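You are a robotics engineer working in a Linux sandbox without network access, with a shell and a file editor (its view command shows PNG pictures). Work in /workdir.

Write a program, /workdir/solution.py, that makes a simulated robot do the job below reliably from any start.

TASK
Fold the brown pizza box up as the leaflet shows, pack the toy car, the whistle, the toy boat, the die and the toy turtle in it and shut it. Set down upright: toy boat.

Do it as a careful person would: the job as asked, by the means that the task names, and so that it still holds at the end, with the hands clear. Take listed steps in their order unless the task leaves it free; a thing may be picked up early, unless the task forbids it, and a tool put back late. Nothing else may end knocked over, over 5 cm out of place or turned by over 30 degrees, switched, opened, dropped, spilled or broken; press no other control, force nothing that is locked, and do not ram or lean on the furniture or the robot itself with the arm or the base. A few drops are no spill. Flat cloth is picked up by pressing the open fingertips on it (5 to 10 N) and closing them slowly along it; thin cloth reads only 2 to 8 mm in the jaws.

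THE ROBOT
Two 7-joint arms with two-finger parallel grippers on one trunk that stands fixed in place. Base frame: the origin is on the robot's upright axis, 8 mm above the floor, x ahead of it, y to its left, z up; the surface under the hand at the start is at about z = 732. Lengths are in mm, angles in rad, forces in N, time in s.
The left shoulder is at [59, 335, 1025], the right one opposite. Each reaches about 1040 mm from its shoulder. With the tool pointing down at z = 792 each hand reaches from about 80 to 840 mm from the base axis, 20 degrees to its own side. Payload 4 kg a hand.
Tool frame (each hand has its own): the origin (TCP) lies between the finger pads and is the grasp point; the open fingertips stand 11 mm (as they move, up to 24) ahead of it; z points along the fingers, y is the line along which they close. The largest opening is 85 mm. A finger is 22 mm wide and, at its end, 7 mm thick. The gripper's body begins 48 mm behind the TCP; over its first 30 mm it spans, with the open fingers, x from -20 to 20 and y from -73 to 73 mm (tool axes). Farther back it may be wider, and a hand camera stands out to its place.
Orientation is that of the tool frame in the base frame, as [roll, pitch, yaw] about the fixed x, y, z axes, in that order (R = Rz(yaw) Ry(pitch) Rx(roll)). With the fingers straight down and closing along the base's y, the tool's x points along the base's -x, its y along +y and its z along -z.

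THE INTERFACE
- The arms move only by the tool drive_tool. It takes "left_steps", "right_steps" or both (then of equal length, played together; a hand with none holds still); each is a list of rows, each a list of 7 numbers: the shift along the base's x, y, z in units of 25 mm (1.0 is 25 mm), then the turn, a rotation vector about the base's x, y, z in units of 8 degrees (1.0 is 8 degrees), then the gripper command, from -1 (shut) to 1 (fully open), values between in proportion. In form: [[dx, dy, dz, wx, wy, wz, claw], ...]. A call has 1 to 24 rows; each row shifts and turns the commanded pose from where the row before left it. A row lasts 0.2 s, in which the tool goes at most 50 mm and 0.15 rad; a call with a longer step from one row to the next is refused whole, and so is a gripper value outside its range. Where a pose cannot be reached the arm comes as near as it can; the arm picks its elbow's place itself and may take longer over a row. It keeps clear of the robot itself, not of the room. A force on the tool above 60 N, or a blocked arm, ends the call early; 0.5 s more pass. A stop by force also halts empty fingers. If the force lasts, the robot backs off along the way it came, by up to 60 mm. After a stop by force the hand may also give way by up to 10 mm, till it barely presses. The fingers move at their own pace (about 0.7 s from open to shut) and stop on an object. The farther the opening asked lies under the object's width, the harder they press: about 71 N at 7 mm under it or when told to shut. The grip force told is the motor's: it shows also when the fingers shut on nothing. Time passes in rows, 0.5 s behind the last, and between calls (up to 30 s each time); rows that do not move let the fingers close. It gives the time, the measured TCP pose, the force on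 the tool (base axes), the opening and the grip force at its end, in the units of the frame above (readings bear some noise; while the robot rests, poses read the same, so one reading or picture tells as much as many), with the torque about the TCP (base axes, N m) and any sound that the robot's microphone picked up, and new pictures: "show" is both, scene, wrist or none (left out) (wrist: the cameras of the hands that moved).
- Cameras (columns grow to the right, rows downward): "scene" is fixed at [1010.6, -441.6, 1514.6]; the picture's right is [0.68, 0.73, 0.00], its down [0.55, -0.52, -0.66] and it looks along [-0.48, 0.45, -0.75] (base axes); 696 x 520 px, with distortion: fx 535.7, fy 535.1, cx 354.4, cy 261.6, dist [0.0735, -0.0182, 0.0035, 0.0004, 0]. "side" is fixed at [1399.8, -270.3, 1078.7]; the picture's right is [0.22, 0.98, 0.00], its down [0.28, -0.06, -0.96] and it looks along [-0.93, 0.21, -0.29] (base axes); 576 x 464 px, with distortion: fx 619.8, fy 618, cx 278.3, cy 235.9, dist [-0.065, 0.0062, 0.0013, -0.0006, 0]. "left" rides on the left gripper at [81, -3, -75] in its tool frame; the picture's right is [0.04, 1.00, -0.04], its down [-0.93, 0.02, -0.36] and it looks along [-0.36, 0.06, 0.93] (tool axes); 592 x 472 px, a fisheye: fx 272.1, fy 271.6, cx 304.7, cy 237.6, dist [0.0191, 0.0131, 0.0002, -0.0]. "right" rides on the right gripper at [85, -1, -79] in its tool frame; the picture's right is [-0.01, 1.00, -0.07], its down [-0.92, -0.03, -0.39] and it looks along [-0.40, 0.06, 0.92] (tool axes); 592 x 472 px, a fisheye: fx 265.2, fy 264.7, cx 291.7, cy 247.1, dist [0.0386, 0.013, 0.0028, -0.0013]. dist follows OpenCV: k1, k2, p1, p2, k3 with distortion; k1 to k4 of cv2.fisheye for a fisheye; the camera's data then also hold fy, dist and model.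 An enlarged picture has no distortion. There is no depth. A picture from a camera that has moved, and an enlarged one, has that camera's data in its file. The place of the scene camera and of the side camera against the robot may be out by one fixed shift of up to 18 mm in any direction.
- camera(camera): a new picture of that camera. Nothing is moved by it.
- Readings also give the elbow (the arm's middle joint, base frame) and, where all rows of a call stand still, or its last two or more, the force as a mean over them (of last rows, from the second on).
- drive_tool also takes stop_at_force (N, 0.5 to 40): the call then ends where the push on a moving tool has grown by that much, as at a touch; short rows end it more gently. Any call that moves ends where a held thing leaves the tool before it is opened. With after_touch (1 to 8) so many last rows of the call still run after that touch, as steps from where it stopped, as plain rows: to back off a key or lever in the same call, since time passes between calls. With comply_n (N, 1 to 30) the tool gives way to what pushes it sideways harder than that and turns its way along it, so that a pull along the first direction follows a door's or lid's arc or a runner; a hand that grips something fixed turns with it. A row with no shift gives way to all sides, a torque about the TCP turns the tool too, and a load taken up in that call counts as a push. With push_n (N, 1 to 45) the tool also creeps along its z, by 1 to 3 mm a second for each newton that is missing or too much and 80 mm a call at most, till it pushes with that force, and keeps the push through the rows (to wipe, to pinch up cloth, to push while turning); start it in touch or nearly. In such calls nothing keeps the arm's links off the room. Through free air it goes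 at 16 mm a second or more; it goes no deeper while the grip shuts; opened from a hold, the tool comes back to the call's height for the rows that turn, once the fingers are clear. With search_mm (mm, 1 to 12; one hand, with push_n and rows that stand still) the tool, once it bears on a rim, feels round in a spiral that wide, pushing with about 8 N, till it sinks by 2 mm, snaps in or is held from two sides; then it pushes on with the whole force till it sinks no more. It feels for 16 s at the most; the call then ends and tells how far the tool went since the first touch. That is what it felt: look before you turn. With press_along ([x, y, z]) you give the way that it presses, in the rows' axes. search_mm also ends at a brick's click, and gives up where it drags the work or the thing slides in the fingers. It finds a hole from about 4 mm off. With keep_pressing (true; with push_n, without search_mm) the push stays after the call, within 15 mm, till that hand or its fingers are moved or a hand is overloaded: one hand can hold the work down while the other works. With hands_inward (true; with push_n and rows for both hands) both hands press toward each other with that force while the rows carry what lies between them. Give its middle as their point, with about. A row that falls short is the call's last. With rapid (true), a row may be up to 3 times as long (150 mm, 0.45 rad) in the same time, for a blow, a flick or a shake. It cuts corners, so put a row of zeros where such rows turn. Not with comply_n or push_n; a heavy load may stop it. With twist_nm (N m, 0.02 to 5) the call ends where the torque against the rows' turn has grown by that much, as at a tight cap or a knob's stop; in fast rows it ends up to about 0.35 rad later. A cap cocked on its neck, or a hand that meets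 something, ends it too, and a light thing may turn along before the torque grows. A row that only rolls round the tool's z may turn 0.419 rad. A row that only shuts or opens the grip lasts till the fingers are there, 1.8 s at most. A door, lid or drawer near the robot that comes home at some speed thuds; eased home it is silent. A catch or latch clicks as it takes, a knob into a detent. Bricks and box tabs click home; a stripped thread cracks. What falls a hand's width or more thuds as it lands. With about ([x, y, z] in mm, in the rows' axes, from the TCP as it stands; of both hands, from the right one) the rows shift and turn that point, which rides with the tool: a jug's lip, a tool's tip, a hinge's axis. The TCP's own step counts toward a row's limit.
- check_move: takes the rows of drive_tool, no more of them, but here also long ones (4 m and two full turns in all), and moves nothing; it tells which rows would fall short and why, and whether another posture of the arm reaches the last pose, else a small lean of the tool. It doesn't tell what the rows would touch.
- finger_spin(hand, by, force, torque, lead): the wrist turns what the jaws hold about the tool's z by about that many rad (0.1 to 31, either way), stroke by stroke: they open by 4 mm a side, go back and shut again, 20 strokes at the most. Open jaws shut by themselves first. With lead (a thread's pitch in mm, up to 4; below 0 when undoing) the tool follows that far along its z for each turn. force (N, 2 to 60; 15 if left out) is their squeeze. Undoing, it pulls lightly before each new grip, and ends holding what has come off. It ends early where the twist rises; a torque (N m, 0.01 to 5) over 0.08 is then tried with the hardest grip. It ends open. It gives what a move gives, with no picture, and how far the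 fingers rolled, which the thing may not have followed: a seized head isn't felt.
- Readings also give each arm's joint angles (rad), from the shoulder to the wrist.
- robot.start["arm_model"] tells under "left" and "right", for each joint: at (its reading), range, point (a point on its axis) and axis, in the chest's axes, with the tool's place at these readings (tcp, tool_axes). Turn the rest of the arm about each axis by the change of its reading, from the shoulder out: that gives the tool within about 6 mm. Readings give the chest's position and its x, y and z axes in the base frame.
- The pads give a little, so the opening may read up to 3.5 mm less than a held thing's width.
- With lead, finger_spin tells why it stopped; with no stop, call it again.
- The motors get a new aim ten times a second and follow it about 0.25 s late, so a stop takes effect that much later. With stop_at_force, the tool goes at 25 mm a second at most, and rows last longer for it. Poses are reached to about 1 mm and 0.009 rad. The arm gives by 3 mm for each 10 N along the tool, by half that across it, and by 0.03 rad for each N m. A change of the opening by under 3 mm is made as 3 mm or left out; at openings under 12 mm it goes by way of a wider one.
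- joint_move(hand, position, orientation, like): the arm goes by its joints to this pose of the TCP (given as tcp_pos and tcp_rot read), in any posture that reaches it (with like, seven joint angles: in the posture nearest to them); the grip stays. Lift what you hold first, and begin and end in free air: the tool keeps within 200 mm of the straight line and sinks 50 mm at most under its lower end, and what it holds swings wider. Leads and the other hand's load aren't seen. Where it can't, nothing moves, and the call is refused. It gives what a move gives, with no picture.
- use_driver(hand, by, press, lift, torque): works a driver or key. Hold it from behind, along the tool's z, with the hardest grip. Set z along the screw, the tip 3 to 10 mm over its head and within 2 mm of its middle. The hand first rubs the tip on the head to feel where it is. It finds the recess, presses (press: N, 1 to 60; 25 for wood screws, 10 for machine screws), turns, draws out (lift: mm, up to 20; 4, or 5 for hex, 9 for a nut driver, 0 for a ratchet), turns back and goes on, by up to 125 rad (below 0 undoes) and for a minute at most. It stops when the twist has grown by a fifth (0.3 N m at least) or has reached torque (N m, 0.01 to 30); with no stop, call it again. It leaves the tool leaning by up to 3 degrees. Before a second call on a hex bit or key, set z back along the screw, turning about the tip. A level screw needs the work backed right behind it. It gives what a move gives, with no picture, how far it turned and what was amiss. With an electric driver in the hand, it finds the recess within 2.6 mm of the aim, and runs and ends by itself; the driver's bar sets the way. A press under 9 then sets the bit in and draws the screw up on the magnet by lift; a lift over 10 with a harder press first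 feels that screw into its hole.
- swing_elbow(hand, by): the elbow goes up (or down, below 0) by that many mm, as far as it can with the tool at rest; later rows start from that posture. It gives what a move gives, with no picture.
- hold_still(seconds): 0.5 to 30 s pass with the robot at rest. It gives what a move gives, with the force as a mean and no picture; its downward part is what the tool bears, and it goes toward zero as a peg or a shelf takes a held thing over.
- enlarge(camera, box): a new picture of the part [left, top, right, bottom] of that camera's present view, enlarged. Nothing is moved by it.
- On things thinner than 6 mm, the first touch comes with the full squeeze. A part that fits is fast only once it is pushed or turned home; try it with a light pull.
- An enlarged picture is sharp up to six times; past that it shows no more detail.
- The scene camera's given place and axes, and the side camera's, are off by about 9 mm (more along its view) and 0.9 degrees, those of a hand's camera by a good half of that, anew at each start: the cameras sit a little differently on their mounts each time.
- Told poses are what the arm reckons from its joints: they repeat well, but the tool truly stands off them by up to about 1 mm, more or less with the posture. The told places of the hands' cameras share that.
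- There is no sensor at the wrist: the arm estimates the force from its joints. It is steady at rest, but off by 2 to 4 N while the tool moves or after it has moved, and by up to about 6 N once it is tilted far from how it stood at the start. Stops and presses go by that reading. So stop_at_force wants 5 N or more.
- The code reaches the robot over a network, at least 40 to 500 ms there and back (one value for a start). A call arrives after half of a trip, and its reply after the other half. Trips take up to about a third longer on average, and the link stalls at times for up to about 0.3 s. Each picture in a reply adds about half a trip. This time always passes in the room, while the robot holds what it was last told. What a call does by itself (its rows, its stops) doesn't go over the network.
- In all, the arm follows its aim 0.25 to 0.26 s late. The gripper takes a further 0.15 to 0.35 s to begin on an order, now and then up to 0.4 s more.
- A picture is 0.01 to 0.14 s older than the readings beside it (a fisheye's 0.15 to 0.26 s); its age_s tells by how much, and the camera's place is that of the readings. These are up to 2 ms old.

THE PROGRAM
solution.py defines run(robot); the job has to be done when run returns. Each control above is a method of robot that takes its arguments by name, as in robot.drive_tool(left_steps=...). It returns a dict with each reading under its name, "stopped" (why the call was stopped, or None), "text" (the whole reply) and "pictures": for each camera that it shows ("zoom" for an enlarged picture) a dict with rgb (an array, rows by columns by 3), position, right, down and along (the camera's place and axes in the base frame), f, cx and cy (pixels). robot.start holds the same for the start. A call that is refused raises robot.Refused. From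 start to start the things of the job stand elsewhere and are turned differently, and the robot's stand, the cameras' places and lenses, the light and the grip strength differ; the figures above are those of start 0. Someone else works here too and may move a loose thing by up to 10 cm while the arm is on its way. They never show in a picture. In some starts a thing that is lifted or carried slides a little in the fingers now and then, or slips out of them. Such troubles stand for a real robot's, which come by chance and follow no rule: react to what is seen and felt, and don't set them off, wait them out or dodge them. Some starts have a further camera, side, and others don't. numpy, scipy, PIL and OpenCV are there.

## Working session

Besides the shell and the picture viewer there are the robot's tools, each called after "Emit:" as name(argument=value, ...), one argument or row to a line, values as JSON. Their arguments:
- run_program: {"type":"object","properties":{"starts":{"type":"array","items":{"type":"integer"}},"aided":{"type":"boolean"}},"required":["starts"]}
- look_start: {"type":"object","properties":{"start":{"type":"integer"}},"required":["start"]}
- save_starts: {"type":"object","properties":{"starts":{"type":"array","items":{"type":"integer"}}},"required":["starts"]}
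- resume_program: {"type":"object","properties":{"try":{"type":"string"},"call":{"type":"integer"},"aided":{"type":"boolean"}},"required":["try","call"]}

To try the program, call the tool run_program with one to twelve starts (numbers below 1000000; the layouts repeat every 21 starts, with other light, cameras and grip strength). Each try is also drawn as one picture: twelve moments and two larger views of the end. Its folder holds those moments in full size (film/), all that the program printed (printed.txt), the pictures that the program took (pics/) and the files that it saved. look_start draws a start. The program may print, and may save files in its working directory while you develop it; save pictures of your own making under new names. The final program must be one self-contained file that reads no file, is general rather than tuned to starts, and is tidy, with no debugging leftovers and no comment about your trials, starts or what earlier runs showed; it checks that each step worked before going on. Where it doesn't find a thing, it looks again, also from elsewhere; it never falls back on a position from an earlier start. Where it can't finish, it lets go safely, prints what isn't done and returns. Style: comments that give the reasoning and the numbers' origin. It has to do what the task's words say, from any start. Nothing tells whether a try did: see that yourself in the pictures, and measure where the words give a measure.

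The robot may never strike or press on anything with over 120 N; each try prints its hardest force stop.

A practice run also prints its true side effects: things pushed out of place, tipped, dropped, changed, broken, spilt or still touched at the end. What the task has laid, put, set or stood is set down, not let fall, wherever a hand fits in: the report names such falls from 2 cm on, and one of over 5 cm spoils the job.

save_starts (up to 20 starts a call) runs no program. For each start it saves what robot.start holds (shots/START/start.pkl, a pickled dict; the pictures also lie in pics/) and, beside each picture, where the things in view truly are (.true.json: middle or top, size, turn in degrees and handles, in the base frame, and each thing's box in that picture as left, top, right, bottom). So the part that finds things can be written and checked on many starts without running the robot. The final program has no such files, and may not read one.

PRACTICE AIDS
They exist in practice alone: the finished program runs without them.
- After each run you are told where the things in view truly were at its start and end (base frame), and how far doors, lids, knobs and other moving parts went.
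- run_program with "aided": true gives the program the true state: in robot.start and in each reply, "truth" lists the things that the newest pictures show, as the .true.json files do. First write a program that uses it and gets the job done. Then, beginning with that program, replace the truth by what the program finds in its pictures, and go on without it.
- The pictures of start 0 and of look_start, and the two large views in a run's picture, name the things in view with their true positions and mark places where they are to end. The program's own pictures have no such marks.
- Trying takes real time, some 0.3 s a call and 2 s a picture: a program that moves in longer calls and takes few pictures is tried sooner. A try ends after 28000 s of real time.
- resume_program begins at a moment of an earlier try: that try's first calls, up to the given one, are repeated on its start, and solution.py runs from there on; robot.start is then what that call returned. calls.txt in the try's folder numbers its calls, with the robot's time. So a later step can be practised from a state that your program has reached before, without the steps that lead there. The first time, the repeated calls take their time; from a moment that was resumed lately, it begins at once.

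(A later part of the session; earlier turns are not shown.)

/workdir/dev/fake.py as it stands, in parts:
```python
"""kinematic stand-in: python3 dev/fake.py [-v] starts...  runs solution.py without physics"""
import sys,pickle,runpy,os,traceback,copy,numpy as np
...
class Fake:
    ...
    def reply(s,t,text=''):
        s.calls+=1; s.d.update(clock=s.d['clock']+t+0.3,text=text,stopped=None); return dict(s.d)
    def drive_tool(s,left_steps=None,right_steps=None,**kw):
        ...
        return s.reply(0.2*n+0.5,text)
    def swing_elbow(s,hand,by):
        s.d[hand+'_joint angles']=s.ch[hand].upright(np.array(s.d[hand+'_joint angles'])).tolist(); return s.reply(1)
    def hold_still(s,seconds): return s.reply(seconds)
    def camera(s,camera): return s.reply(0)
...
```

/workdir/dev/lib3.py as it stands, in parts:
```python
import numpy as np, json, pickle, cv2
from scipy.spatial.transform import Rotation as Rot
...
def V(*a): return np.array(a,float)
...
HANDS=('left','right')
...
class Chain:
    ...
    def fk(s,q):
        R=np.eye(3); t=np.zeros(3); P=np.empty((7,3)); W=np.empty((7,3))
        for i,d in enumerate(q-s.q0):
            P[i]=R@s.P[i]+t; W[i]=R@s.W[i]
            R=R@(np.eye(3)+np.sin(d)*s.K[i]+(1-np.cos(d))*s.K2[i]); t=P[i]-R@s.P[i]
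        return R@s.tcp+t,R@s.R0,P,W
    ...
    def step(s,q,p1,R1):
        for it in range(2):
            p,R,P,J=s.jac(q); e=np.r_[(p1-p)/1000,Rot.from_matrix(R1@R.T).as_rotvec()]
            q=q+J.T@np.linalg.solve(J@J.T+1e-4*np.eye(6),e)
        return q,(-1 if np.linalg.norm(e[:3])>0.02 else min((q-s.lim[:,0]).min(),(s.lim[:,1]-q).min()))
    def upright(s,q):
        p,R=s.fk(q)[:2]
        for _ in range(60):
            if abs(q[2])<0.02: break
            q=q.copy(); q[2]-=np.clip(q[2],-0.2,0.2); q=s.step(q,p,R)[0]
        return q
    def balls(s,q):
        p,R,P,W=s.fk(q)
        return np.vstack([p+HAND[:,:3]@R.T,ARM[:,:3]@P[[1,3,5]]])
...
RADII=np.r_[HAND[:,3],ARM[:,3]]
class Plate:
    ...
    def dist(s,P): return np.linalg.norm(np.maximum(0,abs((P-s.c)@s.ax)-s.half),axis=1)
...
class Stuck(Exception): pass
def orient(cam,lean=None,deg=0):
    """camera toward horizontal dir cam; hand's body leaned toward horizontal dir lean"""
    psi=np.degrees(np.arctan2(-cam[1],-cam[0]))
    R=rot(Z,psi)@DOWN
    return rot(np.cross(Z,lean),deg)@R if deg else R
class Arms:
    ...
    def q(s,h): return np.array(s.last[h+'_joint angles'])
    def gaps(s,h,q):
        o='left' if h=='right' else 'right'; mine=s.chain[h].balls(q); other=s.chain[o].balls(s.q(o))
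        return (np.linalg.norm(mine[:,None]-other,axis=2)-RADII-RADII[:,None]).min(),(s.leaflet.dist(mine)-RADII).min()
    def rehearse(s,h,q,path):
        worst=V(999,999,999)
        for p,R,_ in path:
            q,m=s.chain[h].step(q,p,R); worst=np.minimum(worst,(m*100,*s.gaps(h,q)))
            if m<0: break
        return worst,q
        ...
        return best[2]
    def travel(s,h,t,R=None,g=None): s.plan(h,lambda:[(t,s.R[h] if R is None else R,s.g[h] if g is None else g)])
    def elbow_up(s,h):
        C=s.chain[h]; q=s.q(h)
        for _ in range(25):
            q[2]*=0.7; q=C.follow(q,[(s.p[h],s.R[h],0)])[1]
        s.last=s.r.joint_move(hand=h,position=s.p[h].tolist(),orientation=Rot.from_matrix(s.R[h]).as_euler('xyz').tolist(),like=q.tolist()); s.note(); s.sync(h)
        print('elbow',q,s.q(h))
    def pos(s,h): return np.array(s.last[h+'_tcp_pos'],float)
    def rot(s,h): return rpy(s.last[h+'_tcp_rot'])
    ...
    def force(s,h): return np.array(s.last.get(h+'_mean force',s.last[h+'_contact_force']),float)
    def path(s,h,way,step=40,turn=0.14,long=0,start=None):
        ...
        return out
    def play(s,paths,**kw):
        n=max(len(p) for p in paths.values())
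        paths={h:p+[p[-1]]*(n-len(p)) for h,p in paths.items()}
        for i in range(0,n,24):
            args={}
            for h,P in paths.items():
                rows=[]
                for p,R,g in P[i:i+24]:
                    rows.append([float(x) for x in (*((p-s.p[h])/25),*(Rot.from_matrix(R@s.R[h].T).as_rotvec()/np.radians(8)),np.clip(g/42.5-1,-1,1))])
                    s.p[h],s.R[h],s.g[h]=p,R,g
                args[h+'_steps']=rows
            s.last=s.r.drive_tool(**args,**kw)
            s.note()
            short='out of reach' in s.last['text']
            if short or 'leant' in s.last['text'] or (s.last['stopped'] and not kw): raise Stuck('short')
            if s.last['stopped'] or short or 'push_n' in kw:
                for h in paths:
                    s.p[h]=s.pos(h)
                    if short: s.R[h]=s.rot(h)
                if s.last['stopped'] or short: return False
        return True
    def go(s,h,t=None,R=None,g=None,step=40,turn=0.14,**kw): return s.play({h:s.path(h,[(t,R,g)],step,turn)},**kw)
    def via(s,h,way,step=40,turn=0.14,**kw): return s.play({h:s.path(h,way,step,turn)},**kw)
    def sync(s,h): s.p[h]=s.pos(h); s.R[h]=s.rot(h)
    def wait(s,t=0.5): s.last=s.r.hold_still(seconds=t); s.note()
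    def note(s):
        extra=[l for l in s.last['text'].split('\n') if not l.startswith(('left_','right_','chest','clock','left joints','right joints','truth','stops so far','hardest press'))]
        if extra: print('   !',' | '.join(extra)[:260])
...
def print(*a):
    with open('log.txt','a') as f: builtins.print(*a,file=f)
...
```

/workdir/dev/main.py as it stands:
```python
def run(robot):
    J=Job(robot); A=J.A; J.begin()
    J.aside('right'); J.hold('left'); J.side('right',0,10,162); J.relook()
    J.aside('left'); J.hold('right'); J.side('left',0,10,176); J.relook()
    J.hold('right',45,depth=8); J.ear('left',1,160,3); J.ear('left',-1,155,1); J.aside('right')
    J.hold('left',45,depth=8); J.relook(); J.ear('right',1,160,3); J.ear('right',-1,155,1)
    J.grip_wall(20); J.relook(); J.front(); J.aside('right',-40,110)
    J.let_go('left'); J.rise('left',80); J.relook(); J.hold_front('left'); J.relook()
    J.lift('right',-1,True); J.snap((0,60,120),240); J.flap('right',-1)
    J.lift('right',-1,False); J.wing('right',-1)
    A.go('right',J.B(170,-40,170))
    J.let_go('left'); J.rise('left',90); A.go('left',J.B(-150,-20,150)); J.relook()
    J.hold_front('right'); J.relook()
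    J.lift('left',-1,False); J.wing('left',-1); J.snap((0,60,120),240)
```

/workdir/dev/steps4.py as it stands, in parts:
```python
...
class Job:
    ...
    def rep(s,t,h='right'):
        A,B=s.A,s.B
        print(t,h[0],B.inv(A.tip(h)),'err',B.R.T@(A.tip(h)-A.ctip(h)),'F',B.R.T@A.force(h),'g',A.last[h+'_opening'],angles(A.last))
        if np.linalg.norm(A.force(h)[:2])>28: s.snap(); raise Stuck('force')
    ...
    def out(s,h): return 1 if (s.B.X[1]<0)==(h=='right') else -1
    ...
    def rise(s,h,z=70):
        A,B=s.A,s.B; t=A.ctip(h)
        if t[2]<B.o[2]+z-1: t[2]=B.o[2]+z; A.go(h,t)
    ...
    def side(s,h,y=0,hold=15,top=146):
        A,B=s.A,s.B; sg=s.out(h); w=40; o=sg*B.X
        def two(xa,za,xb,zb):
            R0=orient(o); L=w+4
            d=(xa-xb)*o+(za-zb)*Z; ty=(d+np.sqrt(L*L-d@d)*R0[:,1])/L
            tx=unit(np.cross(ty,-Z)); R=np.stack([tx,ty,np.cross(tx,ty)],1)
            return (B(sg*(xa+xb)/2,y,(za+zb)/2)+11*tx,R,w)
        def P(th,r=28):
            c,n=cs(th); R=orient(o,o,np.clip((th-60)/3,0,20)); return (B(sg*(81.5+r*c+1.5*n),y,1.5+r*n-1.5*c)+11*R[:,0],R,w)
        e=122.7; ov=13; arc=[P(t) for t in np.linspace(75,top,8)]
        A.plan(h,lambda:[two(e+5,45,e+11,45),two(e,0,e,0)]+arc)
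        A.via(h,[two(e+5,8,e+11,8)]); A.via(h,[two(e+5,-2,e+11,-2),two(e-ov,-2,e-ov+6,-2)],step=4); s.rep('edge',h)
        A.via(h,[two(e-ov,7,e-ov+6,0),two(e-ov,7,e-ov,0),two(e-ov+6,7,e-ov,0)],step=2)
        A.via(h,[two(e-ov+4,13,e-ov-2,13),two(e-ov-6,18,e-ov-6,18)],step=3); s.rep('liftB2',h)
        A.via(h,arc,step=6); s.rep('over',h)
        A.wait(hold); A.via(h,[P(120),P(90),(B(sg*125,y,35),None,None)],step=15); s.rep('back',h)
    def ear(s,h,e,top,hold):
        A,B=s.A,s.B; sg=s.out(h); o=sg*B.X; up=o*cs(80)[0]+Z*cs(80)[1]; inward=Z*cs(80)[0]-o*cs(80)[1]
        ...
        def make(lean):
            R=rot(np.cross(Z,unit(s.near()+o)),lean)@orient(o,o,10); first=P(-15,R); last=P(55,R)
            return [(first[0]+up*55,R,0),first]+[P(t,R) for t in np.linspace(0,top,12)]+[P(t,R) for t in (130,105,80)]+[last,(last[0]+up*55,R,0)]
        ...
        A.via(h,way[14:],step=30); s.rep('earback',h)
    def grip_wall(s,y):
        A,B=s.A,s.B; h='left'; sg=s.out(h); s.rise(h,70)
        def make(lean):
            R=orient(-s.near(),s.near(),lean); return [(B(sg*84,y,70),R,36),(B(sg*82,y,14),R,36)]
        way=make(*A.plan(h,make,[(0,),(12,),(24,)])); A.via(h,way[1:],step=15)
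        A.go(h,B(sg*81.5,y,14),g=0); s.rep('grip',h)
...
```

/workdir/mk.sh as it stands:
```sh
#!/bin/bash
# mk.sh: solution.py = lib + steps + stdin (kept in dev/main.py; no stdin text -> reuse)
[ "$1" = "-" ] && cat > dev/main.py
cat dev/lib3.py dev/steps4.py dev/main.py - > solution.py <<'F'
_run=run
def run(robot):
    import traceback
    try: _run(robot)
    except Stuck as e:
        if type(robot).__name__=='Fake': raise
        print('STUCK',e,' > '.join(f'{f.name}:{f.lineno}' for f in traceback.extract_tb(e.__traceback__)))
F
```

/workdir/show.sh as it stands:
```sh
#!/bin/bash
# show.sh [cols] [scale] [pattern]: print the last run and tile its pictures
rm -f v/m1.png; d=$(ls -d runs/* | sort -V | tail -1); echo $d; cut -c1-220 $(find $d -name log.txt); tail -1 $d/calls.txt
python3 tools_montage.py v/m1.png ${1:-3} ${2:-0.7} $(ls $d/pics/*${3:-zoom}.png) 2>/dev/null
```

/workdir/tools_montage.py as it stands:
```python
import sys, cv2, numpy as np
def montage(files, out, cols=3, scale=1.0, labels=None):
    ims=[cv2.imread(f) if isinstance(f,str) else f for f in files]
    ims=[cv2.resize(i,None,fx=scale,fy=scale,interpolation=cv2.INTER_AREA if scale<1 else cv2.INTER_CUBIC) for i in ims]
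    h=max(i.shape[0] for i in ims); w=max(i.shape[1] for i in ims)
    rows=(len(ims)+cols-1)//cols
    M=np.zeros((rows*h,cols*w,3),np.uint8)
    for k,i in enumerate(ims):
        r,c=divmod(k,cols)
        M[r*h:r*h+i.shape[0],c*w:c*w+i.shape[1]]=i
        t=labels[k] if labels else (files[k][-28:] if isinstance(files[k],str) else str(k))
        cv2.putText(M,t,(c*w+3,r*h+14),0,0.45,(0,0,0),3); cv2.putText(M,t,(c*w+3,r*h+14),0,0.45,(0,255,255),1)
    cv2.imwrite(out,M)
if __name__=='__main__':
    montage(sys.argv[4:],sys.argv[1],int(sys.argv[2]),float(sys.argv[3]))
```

```bash
cd /workdir
python3 - <<'E'
s=open('dev/lib3.py').read()
a=s.index("    def upright(s,q):"); b=s.index("    def balls")
s=s[:a]+'''    def swung(s,q,j3):
        p,R=s.fk(q)[:2]; out=[q]
        for _ in range(80):
            if abs(q[2]-j3)<0.03: break
            q=q.copy(); q[2]+=np.clip(2*(j3-q[2]),-0.3,0.3); q,m=s.step(q,p,R)
            if m<0.03: return None
            if abs(q-out[-1]).max()>0.35: out.append(q)
        return out[1:]+([] if q is out[-1] else [q])
'''+s[b:]
a=s.index("    def gaps(s,h,q):"); b=s.index("    def travel(")
s=s[:a]+'''    def rehearse(s,h,q,path,floor):
        o='left' if h=='right' else 'right'; other=s.chain[o].balls(s.q(o)); worst=V(999,999,999,999)
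        for k,(p,R,_) in enumerate(path):
            q,m=s.chain[h].step(q,p,R); mine=s.chain[h].balls(q)
            worst=np.minimum(worst,(m*100,(np.linalg.norm(mine[:,None]-other,axis=2)-RADII-RADII[:,None]).min(),(s.leaflet.dist(mine)-RADII).min(),(mine[-3,2]-1050)/4))
            if worst.min()<floor: break
        s.why=(k,len(path),q)
        return worst
    def plan(s,h,make,options=((),),enough=20):
        """try each option's waypoints on the arm model; go to the first waypoint of the best"""
        best=None; score=-99; q0=s.q(h)
        swings=[[]]+[w for w in (s.chain[h].swung(q0,j) for j in (0,.4,-.4,.8,-.8)) if w]
        for i,o in enumerate(options):
            way=make(*o); rest=s.path(h,way[1:],step=60,turn=0.25,start=way[0])
            for long in (0,1):
                P=s.path(h,way[:1],long=long)
                for k,w in enumerate(swings):
                    cost=2*long+0.5*k+0.5*i
                    if enough-cost<=score: continue
                    m=s.rehearse(h,w[-1] if w else q0,P+rest,max(0,score+cost))
                    if min(enough,m.min())-cost>score: score=min(enough,m.min())-cost; best=(m,P,o,w,s.why)
        m,P,o,w,why=best
        print('   plan',h,o,m,len(P),len(w),why if m.min()<2 else '')
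        if m.min()<2: raise Stuck('reach')
        for q in w:
            t=s.last['clock']
            s.last=s.r.joint_move(hand=h,position=s.p[h].tolist(),orientation=Rot.from_matrix(s.R[h]).as_euler('xyz').tolist(),like=q.tolist()); s.note()
        if w: print('   swing err %.2f in %.1fs'%(abs(s.q(h)-q).max(),s.last['clock']-t),s.pos(h)-s.p[h])
        s.play({h:P})
        return o
'''+s[b:]
a=s.index("    def elbow_up(s,h):"); b=s.index("    def pos(s,h)")
s=s[:a]+s[b:]
open('dev/lib3.py','w').write(s)
t=open('dev/steps4.py').read()
t=t.replace("first=P(-15,R)","first=P(-32,R)")
t=t.replace("    def grip_wall(s,y):","""    def nudge(s,h):
        A,B=s.A,s.B; sg=s.out(h); R=orient(sg*B.X); s.rise(h,70)
        A.plan(h,lambda:[(B(sg*115,-50,70),R,0),(B(sg*92,-50,25),R,0)])
        A.via(h,[(B(sg*115,-50,25),R,0),(B(sg*92,-50,25),R,0)],step=15); s.rep('nudge',h)
        A.via(h,[(B(sg*115,-50,25),R,0),(B(sg*115,-50,70),R,0)]); s.rep('nudged',h)
    def grip_wall(s,y):""")
open('dev/steps4.py','w').write(t)
f=open('dev/fake.py').read()
a=f.index("    def swing_elbow"); b=f.index("    def hold_still")
f=f[:a]+"""    def joint_move(s,hand,position,orientation,like):
        s.d[hand+'_joint angles']=like; return s.reply(0.7)
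"""+f[b:]
open('dev/fake.py','w').write(f)
E
sed -i "s/0,10,162/0,10,158/; s/0,10,176/0,10,152/; s/J.ear('right',-1,155,1)/J.ear('right',-1,155,1); J.nudge('right')/" dev/main.py; ./mk.sh; export OMP_NUM_THREADS=1; time python3 dev/fake.py | cut -c1-220
```

```text
0 194s 91 calls Stuck('reach') run:350 > run:341 > lift:304 > plan:96 | plan right () [ -1.1  57.9 374.3  37.5] 25 0 (15, 36, array([ 0.1,  1.1,  0.5,  0.7, -0.8,  1.6, -3.1]))
1 144s 62 calls Stuck('reach') run:350 > run:339 > front:270 > plan:96 | plan right (15, 0) [ -0.2 101.7 324.6  80.7] 7 2 (4, 17, array([-0.4,  0.6, -0.9,  2.5, -0.4, -0.3, -2. ]))
2 144s 62 calls Stuck('reach') run:350 > run:339 > front:270 > plan:96 | plan right (0, 0) [ 51.1  -0.8 277.4  15.1] 6 0 (15, 16, array([ 0.6,  1. ,  0.4,  1.1, -0.4,  1.1, -1.5]))
3 145s 62 calls Stuck('reach') run:350 > run:339 > front:270 > plan:96 | plan right (0, 0) [ -0.5 105.1 335.6  51.9] 6 2 (5, 16, array([-0.9,  1. , -1.1,  2.5, -0.6, -0.1, -1.1]))
4 243s 114 calls Stuck('short') run:350 > run:341 > flap:322 > via:144 > play:136 | plan right () [ 59.5  70.5 340.4  30.4] 25 3
5 313s 143 calls Stuck('short') run:350 > run:346 > wing:329 > via:144 > play:136 | plan left () [82.7 67.7 41.8 43.5] 5 0
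6 332s 151 calls ok | 
7 144s 62 calls Stuck('reach') run:350 > run:339 > front:270 > plan:96 | plan right (0, 0) [ 78.2  -0.8 223.7  31.2] 6 0 (15, 16, array([ 0.5,  0.9,  0.3,  1.3, -0.3,  0.9, -1.7]))
8 145s 62 calls Stuck('reach') run:350 > run:339 > front:270 > plan:96 | plan right (0, 0) [ 20.3  -0.7 213.6   0.2] 6 0 (15, 16, array([ 0.4,  1. ,  0. ,  1.1, -0. ,  1. , -1.7]))
9 312s 142 calls Stuck('short') run:350 > run:346 > wing:329 > via:144 > play:136 | plan left () [100.4  67.6  33.7  34.2] 5 0
10 144s 61 calls Stuck('reach') run:350 > run:339 > front:270 > plan:96 | plan right (30, 6) [ 38.6  -0.8 205.9   6. ] 8 0 (17, 18, array([ 0.1,  1.1, -0.1,  0.9,  0.1,  1.2, -1.6]))
11 97s 38 calls Stuck('reach') run:350 > run:337 > ear:239 > plan:96 | plan left (0,) [-0.9 82.6  2.9  3.4] 6 0 (11, 24, array([ 0.5,  1.5,  0.2,  0. , -0.4,  1.5, -2.2]))
12 107s 42 calls Stuck('reach') run:350 > run:337 > aside:209 > travel:103 > plan:96 | plan right () [-19.6 112.2 317.1   1.1] 3 0 (2, 3, array([-0.1,  1.5,  0.3, -0.2, -0.7,  2.1, -1. ]))
13 195s 92 calls Stuck('reach') run:350 > run:341 > lift:304 > plan:96 | plan right () [ -2.4  58.  368.5  19.2] 25 0 (15, 36, array([ 0. ,  1.3,  0.4,  0.2, -0.8,  1.8, -3.1]))
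14 14s 4 calls Stuck('reach') run:350 > run:335 > hold:212 > travel:103 > plan:96 | plan left () [ -0.4  48.8 153.9  10.2] 9 2 (7, 9, array([ 0.5,  1.4,  0.4,  0. , -0.7,  1.8, -1.2]))
15 331s 150 calls ok | 
16 195s 92 calls Stuck('reach') run:350 > run:341 > lift:304 > plan:96 | plan right () [ 10.9  70.5 332.8   1.3] 25 0 (35, 36, array([-0.1,  1. , -0.4,  1.2, -0.4,  1. ,  1.8]))
17 0s 0 calls KeyError('box leaflet') run:350 > run:334 > __init__:187 | 
18 144s 62 calls Stuck('reach') run:350 > run:339 > front:270 > plan:96 | plan right (45, 6) [ -1.   85.4 290.2  78.3] 42 0 (29, 53, array([ 0.8,  0.5,  0.5,  2.5,  0.7, -0.6,  1.1]))
19 145s 62 calls Stuck('reach') run:350 > run:339 > front:270 > plan:96 | plan right (45, 6) [ -0.1  94.6 315.8  84.1] 9 0 (5, 20, array([-0.4,  0.5, -0.7,  2.5, -0.4, -0.4, -2.1]))
20 145s 62 calls Stuck('reach') run:350 > run:339 > front:270 > plan:96 | plan right (45, 6) [  5.4  -0.4 215.8   8.1] 9 0 (18, 20, array([ 0.3,  1.4,  0.2,  0.1, -0.2,  1.7, -1.5]))
real	0m6.984s
user	0m12.880s
sys	0m0.159s
```

Emit:
run_program(
  starts=[6],
  aided=true,
)

```text
start 6: the program ran to its end; ended at 48 s after 15 calls; force stops 0; side effects: toy box is still touched; toy box right side is still touched; picture: runs/027_start6/film.png
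truly, at the start (base frame, mm): brown pizza box middle [553.0, -32.0, 741.0], turned -96.0 degrees; toy car middle [743.0, 159.0, 751.0], turned -97.0 degrees; brown pizza box inside top [555.0, -32.0, 743.0], turned -96.0 degrees; whistle middle [924.0, 171.0, 748.0], turned -22.0 degrees; toy boat middle [390.0, 113.0, 754.0], turned 6.0 degrees; die middle [507.0, 138.0, 751.0], turned -115.0 degrees; toy turtle middle [839.0, 164.0, 749.0], turned 120.0 degrees; box leaflet middle [660.0, 323.0, 872.0], turned 5.0 degrees; brown pizza box right front ear middle [440.0, -123.0, 741.0], turned to -0.0 degrees (shut 90.0, open 0.0); brown pizza box front wall middle [451.0, -22.0, 741.0], turned to -0.0 degrees (shut 90.0, open 0.0); brown pizza box wall top middle [427.0, -20.0, 741.0], turned to 0.0 degrees (shut 90.0, open 0.0); brown pizza box inner wall middle [404.0, -17.0, 741.0], turned to 0.0 degrees (shut 90.0, open 0.0); brown pizza box right side middle [543.0, -134.0, 741.0], turned to 0.0 degrees (shut 90.0, open 0.0); folded orange t-shirt middle [501.0, 550.0, 771.0], turned 96.0 degrees; brown pizza box left front ear middle [459.0, 80.0, 741.0], turned to -0.0 degrees (shut 90.0, open 0.0); folded orange t-shirt middle [492.0, 545.0, 750.0], turned 93.0 degrees
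truly, at the end (base frame, mm): brown pizza box middle [555.0, -26.0, 741.0], turned -96.0 degrees; toy car middle [743.0, 159.0, 751.0], turned -97.0 degrees; brown pizza box inside top [557.0, -27.0, 743.0], turned -96.0 degrees; whistle middle [924.0, 171.0, 748.0], turned -22.0 degrees; toy boat middle [390.0, 113.0, 754.0], turned 6.0 degrees; die middle [507.0, 138.0, 751.0], turned -115.0 degrees; toy turtle middle [839.0, 164.0, 749.0], turned 120.0 degrees; brown pizza box right side middle [547.0, -106.0, 762.0], turned to 94.6 degrees (shut 90.0, open 0.0); brown pizza box left side middle [566.0, 75.0, 741.0], turned to 0.0 degrees (shut 90.0, open 0.0); brown pizza box right front ear middle [443.0, -96.0, 762.0], turned to -3.4 degrees (shut 90.0, open 0.0); brown pizza box front wall middle [454.0, -16.0, 741.0], turned to 0.0 degrees (shut 90.0, open 0.0); brown pizza box right back ear middle [648.0, -118.0, 762.0], turned to -3.4 degrees (shut 90.0, open 0.0); brown pizza box back wall middle [657.0, -37.0, 741.0], turned to 0.0 degrees (shut 90.0, open 0.0); brown pizza box wall top middle [430.0, -13.0, 741.0], turned to -0.0 degrees (shut 90.0, open 0.0); brown pizza box left back ear middle [667.0, 64.0, 741.0], turned to 0.0 degrees (shut 90.0, open 0.0); brown pizza box left front ear middle [463.0, 86.0, 741.0], turned to 0.0 degrees (shut 90.0, open 0.0)
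truly, parts that move: brown pizza box right front ear turns from 90 (shut) to 0 (open) degrees: -0 at the start, -15.4 to -0 on the way, -3.4 at the end; brown pizza box front wall turns from 90 (shut) to 0 (open) degrees: -0 at the start, -0 to -0 on the way, 0 at the end; brown pizza box wall top turns from 90 (shut) to 0 (open) degrees: 0 at the start, 0 to 0 on the way, -0 at the end; brown pizza box inner wall turns from 90 (shut) to 0 (open) degrees: 0 at the start, 0 to 0 on the way, 0 at the end; brown pizza box right side turns from 90 (shut) to 0 (open) degrees: 0 at the start, 0 to 141.3 on the way, 94.6 at the end; brown pizza box left front ear turns from 90 (shut) to 0 (open) degrees: -0 at the start, -0 to -0 on the way, 0 at the end; brown pizza box left side turns from 90 (shut) to 0 (open) degrees: 0 at the start, 0 to 0 on the way, 0 at the end; brown pizza box right back ear turns from 90 (shut) to 0 (open) degrees: 0 at the start, -15.4 to 0 on the way, -3.4 at the end
```

```bash
cd /workdir && ./show.sh 3 0.7 | grep -v -e '^edge' -e '^liftB2' -e '^eartop' -e '   plan' | sed 's/box\[[^]]*\]//'
```

```text
runs/027_start6
over r [68.2 -0.1 15.9] err [ 1.8 -0.1  6.3] F [ 6.4 -0.8 11.7] g 40.8  -96.0 t0 rs=140 rfe=-11 rbe=-11
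   ! stopped in row 3 (right hand): the held thing left the tool; the commanded pose is now the measured one
STUCK short run:350 > run:335 > side:229 > via:144 > play:136
15 48.0 s drive_toolls: cannot access 'runs/027_start6/pics/*zoom.png': No such file or directory
```

```bash
cd /workdir && python3 - <<'E'
s=open('dev/lib3.py').read()
a=s.index("    def play(s,paths,**kw):"); b=s.index("    def go(s,h")
s=s[:a]+'''    def play(s,paths,**kw):
        n=max(len(p) for p in paths.values()); i=0
        paths={h:p+[p[-1]]*(n-len(p)) for h,p in paths.items()}
        while i<n:
            args={}
            for h,P in paths.items():
                rows=[]
                for p,R,g in P[i:i+24]:
                    d=(p-s.p[h])/25; w=Rot.from_matrix(R@s.R[h].T).as_rotvec()
                    d/=max(1,np.linalg.norm(d)/1.98); w/=max(1,np.linalg.norm(w)/0.148)
                    rows.append([float(x) for x in (*d,*(w/np.radians(8)),np.clip(g/42.5-1,-1,1))])
                    s.p[h],s.R[h],s.g[h]=s.p[h]+25*d,Rot.from_rotvec(w).as_matrix()@s.R[h],g
                args[h+'_steps']=rows
            s.last=s.r.drive_tool(**args,**kw); s.note(); why=s.last['stopped']
            if 'out of reach' in s.last['text'] or 'leant' in s.last['text']: raise Stuck('short')
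            if why or 'push_n' in kw:
                for h in paths: s.sync(h)
            if why and 'left the tool' in why and not s.carrying: i+=int(re.search(r'row (\\d+)',s.last['text']).group(1))-1
            elif why and not kw: raise Stuck(why)
            elif why: return False
            else: i+=24
        return True
    carrying=False
'''+s[b:]
s=s.replace("import numpy as np, json,","import re, numpy as np, json,")
open('dev/lib3.py','w').write(s)
E
./mk.sh;  python3 dev/fake.py 6
```

```text
6 332s 151 calls ok | 
```

Emit:
run_program(
  starts=[6],
  aided=true,
)

```text
start 6: the program ran to its end; ended at 151 s after 63 calls; force stops 0; side effects: none; picture: runs/028_start6/film.png
truly, at the start (base frame, mm): brown pizza box middle [553.0, -32.0, 741.0], turned -96.0 degrees; toy car middle [743.0, 159.0, 751.0], turned -97.0 degrees; brown pizza box inside top [555.0, -32.0, 743.0], turned -96.0 degrees; whistle middle [924.0, 171.0, 748.0], turned -22.0 degrees; toy boat middle [390.0, 113.0, 754.0], turned 6.0 degrees; die middle [507.0, 138.0, 751.0], turned -115.0 degrees; toy turtle middle [839.0, 164.0, 749.0], turned 120.0 degrees; box leaflet middle [660.0, 323.0, 872.0], turned 5.0 degrees; brown pizza box right front ear middle [440.0, -123.0, 741.0], turned to -0.0 degrees (shut 90.0, open 0.0); brown pizza box front wall middle [451.0, -22.0, 741.0], turned to -0.0 degrees (shut 90.0, open 0.0); brown pizza box wall top middle [427.0, -20.0, 741.0], turned to 0.0 degrees (shut 90.0, open 0.0); brown pizza box inner wall middle [404.0, -17.0, 741.0], turned to 0.0 degrees (shut 90.0, open 0.0); brown pizza box right side middle [543.0, -134.0, 741.0], turned to 0.0 degrees (shut 90.0, open 0.0); folded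 orange t-shirt middle [501.0, 550.0, 771.0], turned 96.0 degrees; brown pizza box left front ear middle [459.0, 80.0, 741.0], turned to -0.0 degrees (shut 90.0, open 0.0); folded orange t-shirt middle [492.0, 545.0, 750.0], turned 93.0 degrees
truly, at the end (base frame, mm): brown pizza box middle [547.0, 29.0, 741.0], turned -93.0 degrees; toy car middle [743.0, 159.0, 751.0], turned -97.0 degrees; brown pizza box inside top [549.0, 29.0, 743.0], turned -93.0 degrees; whistle middle [924.0, 171.0, 748.0], turned -22.0 degrees; toy boat middle [391.0, 126.0, 754.0], turned 3.0 degrees; die middle [505.0, 165.0, 751.0], turned -94.0 degrees; toy turtle middle [839.0, 164.0, 749.0], turned 120.0 degrees; brown pizza box back wall middle [649.0, 24.0, 741.0], turned to -0.0 degrees (shut 90.0, open 0.0); brown pizza box left side middle [552.0, 131.0, 741.0], turned to 0.0 degrees (shut 90.0, open 0.0); brown pizza box left back ear middle [654.0, 126.0, 741.0], turned to 0.0 degrees (shut 90.0, open 0.0); brown pizza box right side middle [543.0, -54.0, 762.0], turned to 84.4 degrees (shut 90.0, open 0.0); brown pizza box right front ear middle [439.0, -51.0, 761.0], turned to -3.3 degrees (shut 90.0, open 0.0); brown pizza box right back ear middle [644.0, -61.0, 761.0], turned to -3.3 degrees (shut 90.0, open 0.0); brown pizza box front wall middle [445.0, 34.0, 741.0], turned to 0.0 degrees (shut 90.0, open 0.0); brown pizza box lid middle [746.0, 19.0, 741.0], turned to 0.0 degrees (shut 90.0, open 0.0); brown pizza box left front ear middle [448.0, 136.0, 741.0], turned to 0.0 degrees (shut 90.0, open 0.0)
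truly, parts that move: brown pizza box right front ear turns from 90 (shut) to 0 (open) degrees: -0 at the start, -17.6 to -0 on the way, -3.3 at the end; brown pizza box front wall turns from 90 (shut) to 0 (open) degrees: -0 at the start, -0 to -0 on the way, 0 at the end; brown pizza box wall top turns from 90 (shut) to 0 (open) degrees: 0 at the start, 0 to 0 on the way, -0 at the end; brown pizza box inner wall turns from 90 (shut) to 0 (open) degrees: 0 at the start, 0 to 0 on the way, -0 at the end; brown pizza box right side turns from 90 (shut) to 0 (open) degrees: 0 at the start, 0 to 142.2 on the way, 84.4 at the end; brown pizza box left front ear turns from 90 (shut) to 0 (open) degrees: -0 at the start, -0 to -0 on the way, 0 at the end; brown pizza box left side turns from 90 (shut) to 0 (open) degrees: 0 at the start, 0 to 0 on the way, 0 at the end; brown pizza box right back ear turns from 90 (shut) to 0 (open) degrees: 0 at the start, -17.5 to 0 on the way, -3.3 at the end
```

```bash
cd /workdir && ./show.sh 3 0.7 | grep -v -e '^edge' -e '^liftB2' -e '^eartop' -e '   plan' | sed 's/box\[[^]]*\]//'
```

```text
runs/028_start6
over r [68.7 -0.4 15.9] err [ 2.3 -0.4  6.2] F [ 7.1 -1.2 11.5] g 40.8  -96.0 t0 rs=140 rfe=-12 rbe=-12
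   ! stopped in row 3 (right hand): the held thing left the tool; the commanded pose is now the measured one
back r [124.7  -0.3  35.1] err [-0.3 -0.3  0.1] F [ 0.4 -0.1  0.1] g 40.5  -96.0 t0 rs=84 rbe=-6 rfe=-6
over l [-69.8   6.   28.7] err [-2.   6.  16.5] F [-1.9  2.5 -0.1] g 40.5  -96.0 t0 rs=84 rbe=-6 rfe=-6
back l [-126.7    5.9   52.1] err [-1.7  5.9 17.1] F [ 1.3  3.  -0.6] g 40.5  -96.0 t0 rs=84 rbe=-6 rfe=-6
earback l [-74.1 116.5  90.4] err [-1.8  6.4 17.2] F [ 0.4  1.1 -0.2] g 0.0  -96.0 t0 rs=84 rbe=-6 rfe=-6
earback l [ -73.5 -103.6   90.4] err [-1.2  6.5 17.2] F [ 0.4  2.  -0.1] g 0.0  -96.0 t0 rs=84 rbe=-6 rfe=-6
earback r [ 72.5 109.8  72.5] err [ 0.2 -0.3 -0.6] F [ 0.3  0.1 -1.3] g 0.0  -90.0 t0 rbe=-3 rs=84
earback r [  71.5 -110.6   73.5] err [-0.8 -0.5  0.3] F [ 2.   0.5 -1.1] g 0.0  -93.0 t0 rfe=-3 rs=84 rbe=-3
nudge r [ 91.7 -50.3  24.6] err [-0.3 -0.3 -0.4] F [0.8 0.9 0.8] g 0.0  -93.0 t0 rs=84 rfe=-3 rbe=-3
nudged r [114.7 -49.7  70.5] err [-0.3  0.3  0.5] F [ 1.5 -0.3 -0.6] g 0.0  -93.0 t0 rs=84 rbe=-3 rfe=-3
grip l [-81.8  26.5  30.5] err [-0.3  6.5 16.5] F [1.2 2.4 0.8] g 0.0  -93.0 t0 rs=84 rfe=-3 rbe=-3
STUCK reach run:352 > run:341 > front:272 > plan:96
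63 151.1 s drive_toolls: cannot access 'runs/028_start6/pics/*zoom.png': No such file or directory
```

```bash
cd /workdir && python3 - <<'E'
s=open('dev/lib3.py').read()
s=s.replace("                for h in paths: s.sync(h)\n            if why and 'left","                for h in HANDS: s.sync(h)\n            if why and 'left")
s=s.replace("        best=None; score=-99;","        if np.linalg.norm(s.pos(h)-s.p[h])>2.5: print('   resync',h,s.pos(h)-s.p[h]); s.sync(h)\n        best=None; score=-99;")
open('dev/lib3.py','w').write(s)
t=open('dev/steps4.py').read()
t=t.replace("A.wait(hold); A.via(h,[P(120),P(90),","A.wait(hold); w+=6; A.via(h,[P(top),P(120),P(90),")
t=t.replace("s.rep('over',h)\n","s.rep('over',h)\n        if np.linalg.norm(A.force(h))<5: raise Stuck('side')\n")
open('dev/steps4.py','w').write(t)
E
./mk.sh
```

```text
(no output)
```

Emit:
run_program(
  starts=[6],
  aided=true,
)

```text
start 6: the program ran to its end; ended at 362 s after 151 calls; force stops 0; side effects: toy box front is still touched; toy box inner is still touched; picture: runs/029_start6/film.png
truly, at the start (base frame, mm): brown pizza box middle [553.0, -32.0, 741.0], turned -96.0 degrees; toy car middle [743.0, 159.0, 751.0], turned -97.0 degrees; brown pizza box inside top [555.0, -32.0, 743.0], turned -96.0 degrees; whistle middle [924.0, 171.0, 748.0], turned -22.0 degrees; toy boat middle [390.0, 113.0, 754.0], turned 6.0 degrees; die middle [507.0, 138.0, 751.0], turned -115.0 degrees; toy turtle middle [839.0, 164.0, 749.0], turned 120.0 degrees; box leaflet middle [660.0, 323.0, 872.0], turned 5.0 degrees; brown pizza box right front ear middle [440.0, -123.0, 741.0], turned to -0.0 degrees (shut 90.0, open 0.0); brown pizza box front wall middle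 [451.0, -22.0, 741.0], turned to -0.0 degrees (shut 90.0, open 0.0); brown pizza box wall top middle [427.0, -20.0, 741.0], turned to 0.0 degrees (shut 90.0, open 0.0); brown pizza box inner wall middle [404.0, -17.0, 741.0], turned to 0.0 degrees (shut 90.0, open 0.0); brown pizza box right side middle [543.0, -134.0, 741.0], turned to 0.0 degrees (shut 90.0, open 0.0); folded orange t-shirt middle [501.0, 550.0, 771.0], turned 96.0 degrees; brown pizza box left front ear middle [459.0, 80.0, 741.0], turned to -0.0 degrees (shut 90.0, open 0.0); folded orange t-shirt middle [492.0, 545.0, 750.0], turned 93.0 degrees
truly, at the end (base frame, mm): brown pizza box middle [554.0, -34.0, 742.0], turned -95.0 degrees; toy car middle [743.0, 159.0, 751.0], turned -97.0 degrees; brown pizza box inside top [556.0, -34.0, 743.0], turned -95.0 degrees; whistle middle [924.0, 171.0, 748.0], turned -22.0 degrees; toy boat middle [390.0, 113.0, 754.0], turned 6.0 degrees; die middle [507.0, 138.0, 751.0], turned -115.0 degrees; toy turtle middle [839.0, 164.0, 749.0], turned 120.0 degrees; brown pizza box wall top middle [476.0, -28.0, 784.0], turned to 81.6 degrees (shut 90.0, open 0.0); brown pizza box inner wall middle [479.0, -28.0, 764.0], turned to 99.0 degrees (shut 90.0, open 0.0); brown pizza box front wall middle [472.0, -27.0, 763.0], turned to 89.5 degrees (shut 90.0, open 0.0); brown pizza box right front ear middle [471.0, -84.0, 763.0], turned to 89.5 degrees (shut 90.0, open 0.0); brown pizza box left front ear middle [481.0, 28.0, 763.0], turned to 89.5 degrees (shut 90.0, open 0.0); brown pizza box left lid wing middle [725.0, 34.0, 829.0], turned to 70.0 degrees (shut 90.0, open 0.0); brown pizza box right side middle [547.0, -116.0, 762.0], turned to 88.6 degrees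 (shut 90.0, open 0.0); brown pizza box left side middle [561.0, 47.0, 762.0], turned to 89.8 degrees (shut 90.0, open 0.0); brown pizza box lid flap middle [778.0, -53.0, 880.0], turned to 71.7 degrees (shut 90.0, open 0.0)
truly, parts that move: brown pizza box right front ear turns from 90 (shut) to 0 (open) degrees: -0 at the start, -15.9 to 153.3 on the way, 89.5 at the end; brown pizza box front wall turns from 90 (shut) to 0 (open) degrees: -0 at the start, -0 to 91.1 on the way, 89.5 at the end; brown pizza box wall top turns from 90 (shut) to 0 (open) degrees: 0 at the start, 0 to 98.3 on the way, 81.6 at the end; brown pizza box inner wall turns from 90 (shut) to 0 (open) degrees: 0 at the start, 0 to 108.5 on the way, 99 at the end; brown pizza box right side turns from 90 (shut) to 0 (open) degrees: 0 at the start, 0 to 141.4 on the way, 88.6 at the end; brown pizza box left front ear turns from 90 (shut) to 0 (open) degrees: -0 at the start, -6.3 to 152.7 on the way, 89.5 at the end; brown pizza box left side turns from 90 (shut) to 0 (open) degrees: 0 at the start, 0 to 137.3 on the way, 89.8 at the end; brown pizza box right back ear turns from 90 (shut) to 0 (open) degrees: 0 at the start, -15.9 to 156.9 on the way, 89.8 at the end
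```

```bash
cd /workdir && ./show.sh 3 0.7 | grep -v -e '^edge' -e '^liftB2' -e '^eartop' -e '   plan' | sed 's/box\[[^]]*\]//'
```

```text
runs/029_start6
over r [68.7 -0.1 16.1] err [ 2.3 -0.1  6.4] F [ 7.  -1.2 11.1] g 40.8  -96.0 t0 rs=140 rfe=-12 rbe=-12
back r [124.4  -1.3  36.4] err [-0.6 -1.3  1.4] F [0.3 0.3 0.5] g 46.9  -96.0 t0 rs=84 rfe=-5 rbe=-5
over l [-69.9   1.7  17.5] err [-2.1  1.7  5.3] F [-5.9 -0.1  7.4] g 40.5  -96.0 t0 ls=136 rs=84 lbe=-2 lfe=-2 rbe=-5 rfe=-5
back l [-124.5    0.6   36. ] err [0.5 0.6 1. ] F [ 0.9  0.8 -0.4] g 45.9  -96.0 t0 ls=81 rs=84 lbe=-1 rbe=-5 rfe=-5 lfe=-1
earback l [-72.2 110.7  73.6] err [0.1 0.6 0.4] F [ 1.3  2.7 -0.8] g 0.0  -95.0 t0 rs=84 lbe=88 rbe=-5 rfe=-5 ls=76
earback l [ -70.9 -108.9   73.8] err [1.5 1.1 0.6] F [1.5 3.  0.6] g 0.0  -95.0 t0 rs=84 lfe=86 rbe=-5 rfe=-5 ls=77
earback r [ 72.7 108.9  74.5] err [ 0.4 -1.2  1.3] F [2.7 1.6 0.8] g 0.0  -95.0 t0 ls=77 lbe=88 rbe=90 lfe=86 rs=79
earback r [  72.4 -110.5   74.5] err [ 0.  -0.5  1.3] F [ 0.9  0.2 -1. ] g 0.0  -96.0 t0 ls=77 lbe=88 rfe=84 lfe=86 rs=79
nudge r [ 92.8 -51.9  26.2] err [ 0.8 -1.9  1.2] F [ 6.2 -0.3  1. ] g 0.0  -96.0 t0 ls=77 rfe=84 rs=92 lbe=88 lfe=86 rbe=90
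nudged r [115.  -52.   70.8] err [ 0.  -2.   0.8] F [ 0.8  0.2 -1.5] g 0.0  -96.0 t0 ls=77 lbe=88 lfe=86 rs=84 rfe=84 rbe=90
grip l [-80.3  21.2  14.4] err [1.2 1.2 0.4] F [-0.2  2.4  1.5] g 2.7  -95.0 t0 ls=90 lbe=88 rfe=84 rs=84 lfe=86 rbe=90
pitched l [-80.8  24.9  51.6] err [1.7 0.7 0.1] F [ 1.3  1.5 -0.6] g 2.7  -96.0 t10 ls=84 lbe=88 rfe=84 lfe=86 bw=2 rbe=90
under r [  65.3 -155.9   12.3] err [-0.7 -0.9  0.3] F [ 3.8  0.2 -0.4] g 0.0  -96.0 t10 ls=84 lbe=88 rfe=84 lfe=86 bw=2 rbe=90
down r [  65.4 -156.5   11.6] err [-0.6 -1.5 -0.4] F [ 4.7  0.  -2.5] g 0.0  -96.0 t4 ls=92 lbe=88 rfe=84 iw=4 wt=5 fw=14 lfe=86 bw=2 rbe=90
up r [ 65.2 -98.1  47.2] err [-0.8 -2.4  0.8] F [ 1.3 -3.4 -1.2] g 0.0  -94.0 t2 ls=92 rfe=88 lbe=88 iw=3 wt=4 fw=82 lfe=89 rs=83 bw=1
upright r [ 34.3 -95.3  75.2] err [-0.7 -1.3  1.8] F [ 3.2 -1.7  0.7] g 0.0  -94.0 t1 ls=90 iw=4 wt=5 lbe=88 rfe=89 fw=85 lfe=89 rs=83
100 r [ 33.6 -50.7  45. ] err [-1.4 -1.7  3.7] F [ 2.1 -2.6  6.1] g 0.0  -93.0 t0 ls=90 iw=15 wt=74 rfe=101 lbe=88 fw=91 rs=86 lfe=100
opened r [ 33.3 -70.8  47.9] err [-1.7 -0.2  2. ] F [1.7 1.9 5. ] g 44.5  -94.0 t0 ls=90 wt=80 iw=10 rfe=98 fw=91 lbe=88 rs=87 lfe=90
straddle r [ 33.5 -72.7  40.3] err [-1.5 -1.8  1.2] F [1.2 0.5 2.9] g 43.9  -95.0 t0 ls=90 wt=83 iw=9 rfe=98 fw=91 lbe=88 lfe=90 rs=88
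150 r [ 33.5 -70.7  21.3] err [-1.5  0.   4.8] F [ 1.3  0.2 10.1] g 25.2  -95.0 t0 ls=90 wt=98 rfe=93 iw=42 fw=91 lbe=88 rs=91 lfe=90
low r [ 33.7 -70.   10.6] err [-1.3 -0.5  2.6] F [ 0.4 -0.6  5. ] g 28.9  -95.0 t0 ls=90 rfe=92 wt=98 iw=48 fw=91 lbe=88 rs=91 lfe=90
pinch r [ 33.  -77.2   9.8] err [-2.  -0.7  1.8] F [0.2 2.7 3.2] g 17.3  -95.0 t0 rfe=89 ls=90 wt=79 iw=88 fw=88 lbe=88 lfe=90 rs=88
pinch r [ 33.2 -80.5   9.6] err [-1.8 -2.5  1.6] F [0.7 0.1 2.8] g 9.2  -95.0 t0 rfe=90 ls=90 wt=72 iw=108 fw=90 lbe=88 lfe=90 rs=88
   ! heard: click, click
seat r [ 33.5 -78.8  43.7] err [-1.5 -0.8  7.7] F [ 4.7 -1.9 15.5] g 0.0  -95.0 t0 ls=90 wt=81 rfe=91 iw=98 fw=91 lbe=88 lfe=90 rs=88
seated r [ 33.7 -79.7  69.9] err [-1.3 -1.7 -0.1] F [1.8 0.4 1.6] g 0.0  -95.0 t0 ls=90 wt=81 lbe=88 rfe=90 iw=98 fw=89 lfe=90 rs=88
   resync right [-2.4  1.5  1.3]
holdfront l [-18.  -76.7  18. ] err [2.  1.3 0.3] F [1.  2.2 0.3] g 9.5  -95.0 t0 wt=81 iw=99 fw=90 lfe=90 rfe=90 ls=90 rs=88 lbe=88 rbe=90
pitched l [-17.5 -82.1  18.2] err [2.3 1.6 0.3] F [-0.2  3.1  3.2] g 9.5  -95.0 t11 wt=81 iw=99 fw=90 lfe=90 rfe=90 ls=90 rbe=90 rs=88
under r [ 99.7 165.7   9.5] err [-0.3  1.3 -0.5] F [ 2.2  0.5 -0.3] g 85.3  -95.0 t11 wt=81 iw=99 fw=90 lfe=90 rfe=90 ls=90 rbe=90
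down r [100.2 165.8  10.1] err [0.2 1.4 0.1] F [ 2.3  0.7 -0.9] g 85.3  -94.0 t1 wt=81 iw=99 fw=91 lfe=90 rlw=1 rfe=90 ls=90 rbe=90 l=6
up r [100.4  37.  102.6] err [0.4 1.  0.2] F [ 2.3  0.4 -0.1] g 85.3  -95.0 t0 wt=81 iw=99 fw=90 lfe=90 rlw=3 rfe=90 ls=90 rs=89 rbe=90
flapgrip r [ 24.6  82.8 211.2] err [-0.4  1.3  0.1] F [ 0.5 -0.7 -0.3] g 3.1  -95.0 t0 wt=81 iw=99 fw=90 lfe=90 rfe=90 ls=90 l=7 rlw=2
3.1 17.2
flaptop r [ 24.3 192.3 151.2] err [-0.7  0.7 -0.7] F [ 0.9 -0.8 -0.8] g 3.1  -95.0 t1 wt=81 iw=99 fw=90 lfe=90 lf=124 l=3 rfe=90 rlw=2 ls=90
flapback r [ 24.9 200.9 163.1] err [-0.1  1.8 -0.5] F [ 1.3 -1.8  0.3] g 2.7  -95.0 t1 wt=81 iw=99 fw=90 lfe=90 lf=71 rfe=90 ls=90 l=1 rlw=2
flapfree r [ 39.8 178.8 199.2] err [-0.6  0.9 -0.9] F [ 1.4 -0.9 -2.2] g 50.3  -95.0 t0 wt=81 iw=99 fw=90 lfe=90 rfe=90 ls=90 lf=72 rs=89 rlw=2
under r [100.  149.7  38.1] err [ 0.   0.9 -0.7] F [3.  0.3 0.8] g 85.3  -95.0 t0 wt=82 iw=99 fw=90 lfe=90 rlw=2 rfe=90 rbe=90 ls=90
up r [99.8 37.5 97.5] err [-0.2  1.5 -0.4] F [2.6 1.8 0.9] g 85.3  -95.0 t0 wt=82 iw=99 fw=90 lfe=90 rlw=2 rfe=90 rs=89 ls=90 rbe=90
winggrip r [ 95.6  83.  123.2] err [-0.4  1.5 -0.3] F [ 2.5 -1.7  0.5] g 2.7  -95.0 t0 wt=82 iw=99 fw=90 lfe=90 rfe=90 ls=90 l=6 lf=72
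2.7 17.1
wingtop r [ 65.4 120.5 118.9] err [-0.7  1.5  0.3] F [ 4.  -2.8  2.7] g 3.1  -95.0 t0 wt=82 rlw=124 iw=99 fw=90 lfe=90 l=2 rfe=90 lf=72 ls=90
wingback r [ 82.8 138.3 111.5] err [-0.7  1.5 -0.2] F [-0.3 -0.1  1. ] g 2.7  -95.0 t0 wt=82 rlw=70 iw=99 fw=90 lfe=90 rfe=90 l=2 ls=90 lf=72
wingfree r [ 93.6 131.9 153.9] err [-0.8  1.3 -1. ] F [ 0.5 -0.4 -2. ] g 29.9  -95.0 t0 wt=82 iw=99 fw=90 lfe=90 rfe=90 rlw=70 ls=90 rs=89 lf=72
holdfront r [ 19.5 -76.7  16.6] err [-0.5  1.3 -1.1] F [ 1.1 -0.9  0.4] g 9.5  -95.0 t0 wt=82 iw=99 fw=90 rfe=90 lfe=90 rs=89 ls=90 rbe=90 lbe=88
   swing err 0.01 in 1.7s [-0.1  0.4  0. ]
under l [-100.4  148.8   39.5] err [-0.4  0.   0.7] F [-0.1  1.7  0.1] g 84.7  -95.0 t0 wt=82 iw=99 fw=90 rfe=90 lfe=90 lbe=88 rs=89
up l [-100.4   36.6   98. ] err [-0.4  0.6  0.1] F [-0.4  4.1  1.9] g 85.3  -95.0 t0 wt=82 iw=99 fw=90 rfe=90 llw=2 lfe=90 ls=90 rs=89 lbe=89
winggrip l [-96.   82.2 123.2] err [ 0.   0.7 -0.3] F [ 0.   4.2 -0.5] g 2.7  -95.0 t0 wt=82 iw=99 fw=90 rfe=90 lfe=90 rs=89 l=5 lf=72
2.7 16.7
wingtop l [-65.9 119.1 119. ] err [0.2 0.2 0.3] F [-0.7  0.1  4.1] g 3.1  -95.0 t0 wt=82 llw=124 iw=99 fw=90 rfe=90 lfe=90 lf=72 rs=89
wingback l [-83.  136.8 111.6] err [ 0.5 -0.1 -0. ] F [0.4 2.7 2.6] g 2.7  -95.0 t0 wt=82 llw=70 iw=99 fw=90 rfe=90 lfe=90 rs=89 lf=72
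wingfree l [-94.2 129.6 154.5] err [ 0.1 -1.  -0.4] F [0.1 3.2 1.8] g 29.9  -95.0 t0 wt=82 iw=99 fw=90 rfe=90 lfe=90 llw=70 rs=89 ls=90 lf=72
151 361.7 s enlarge
```

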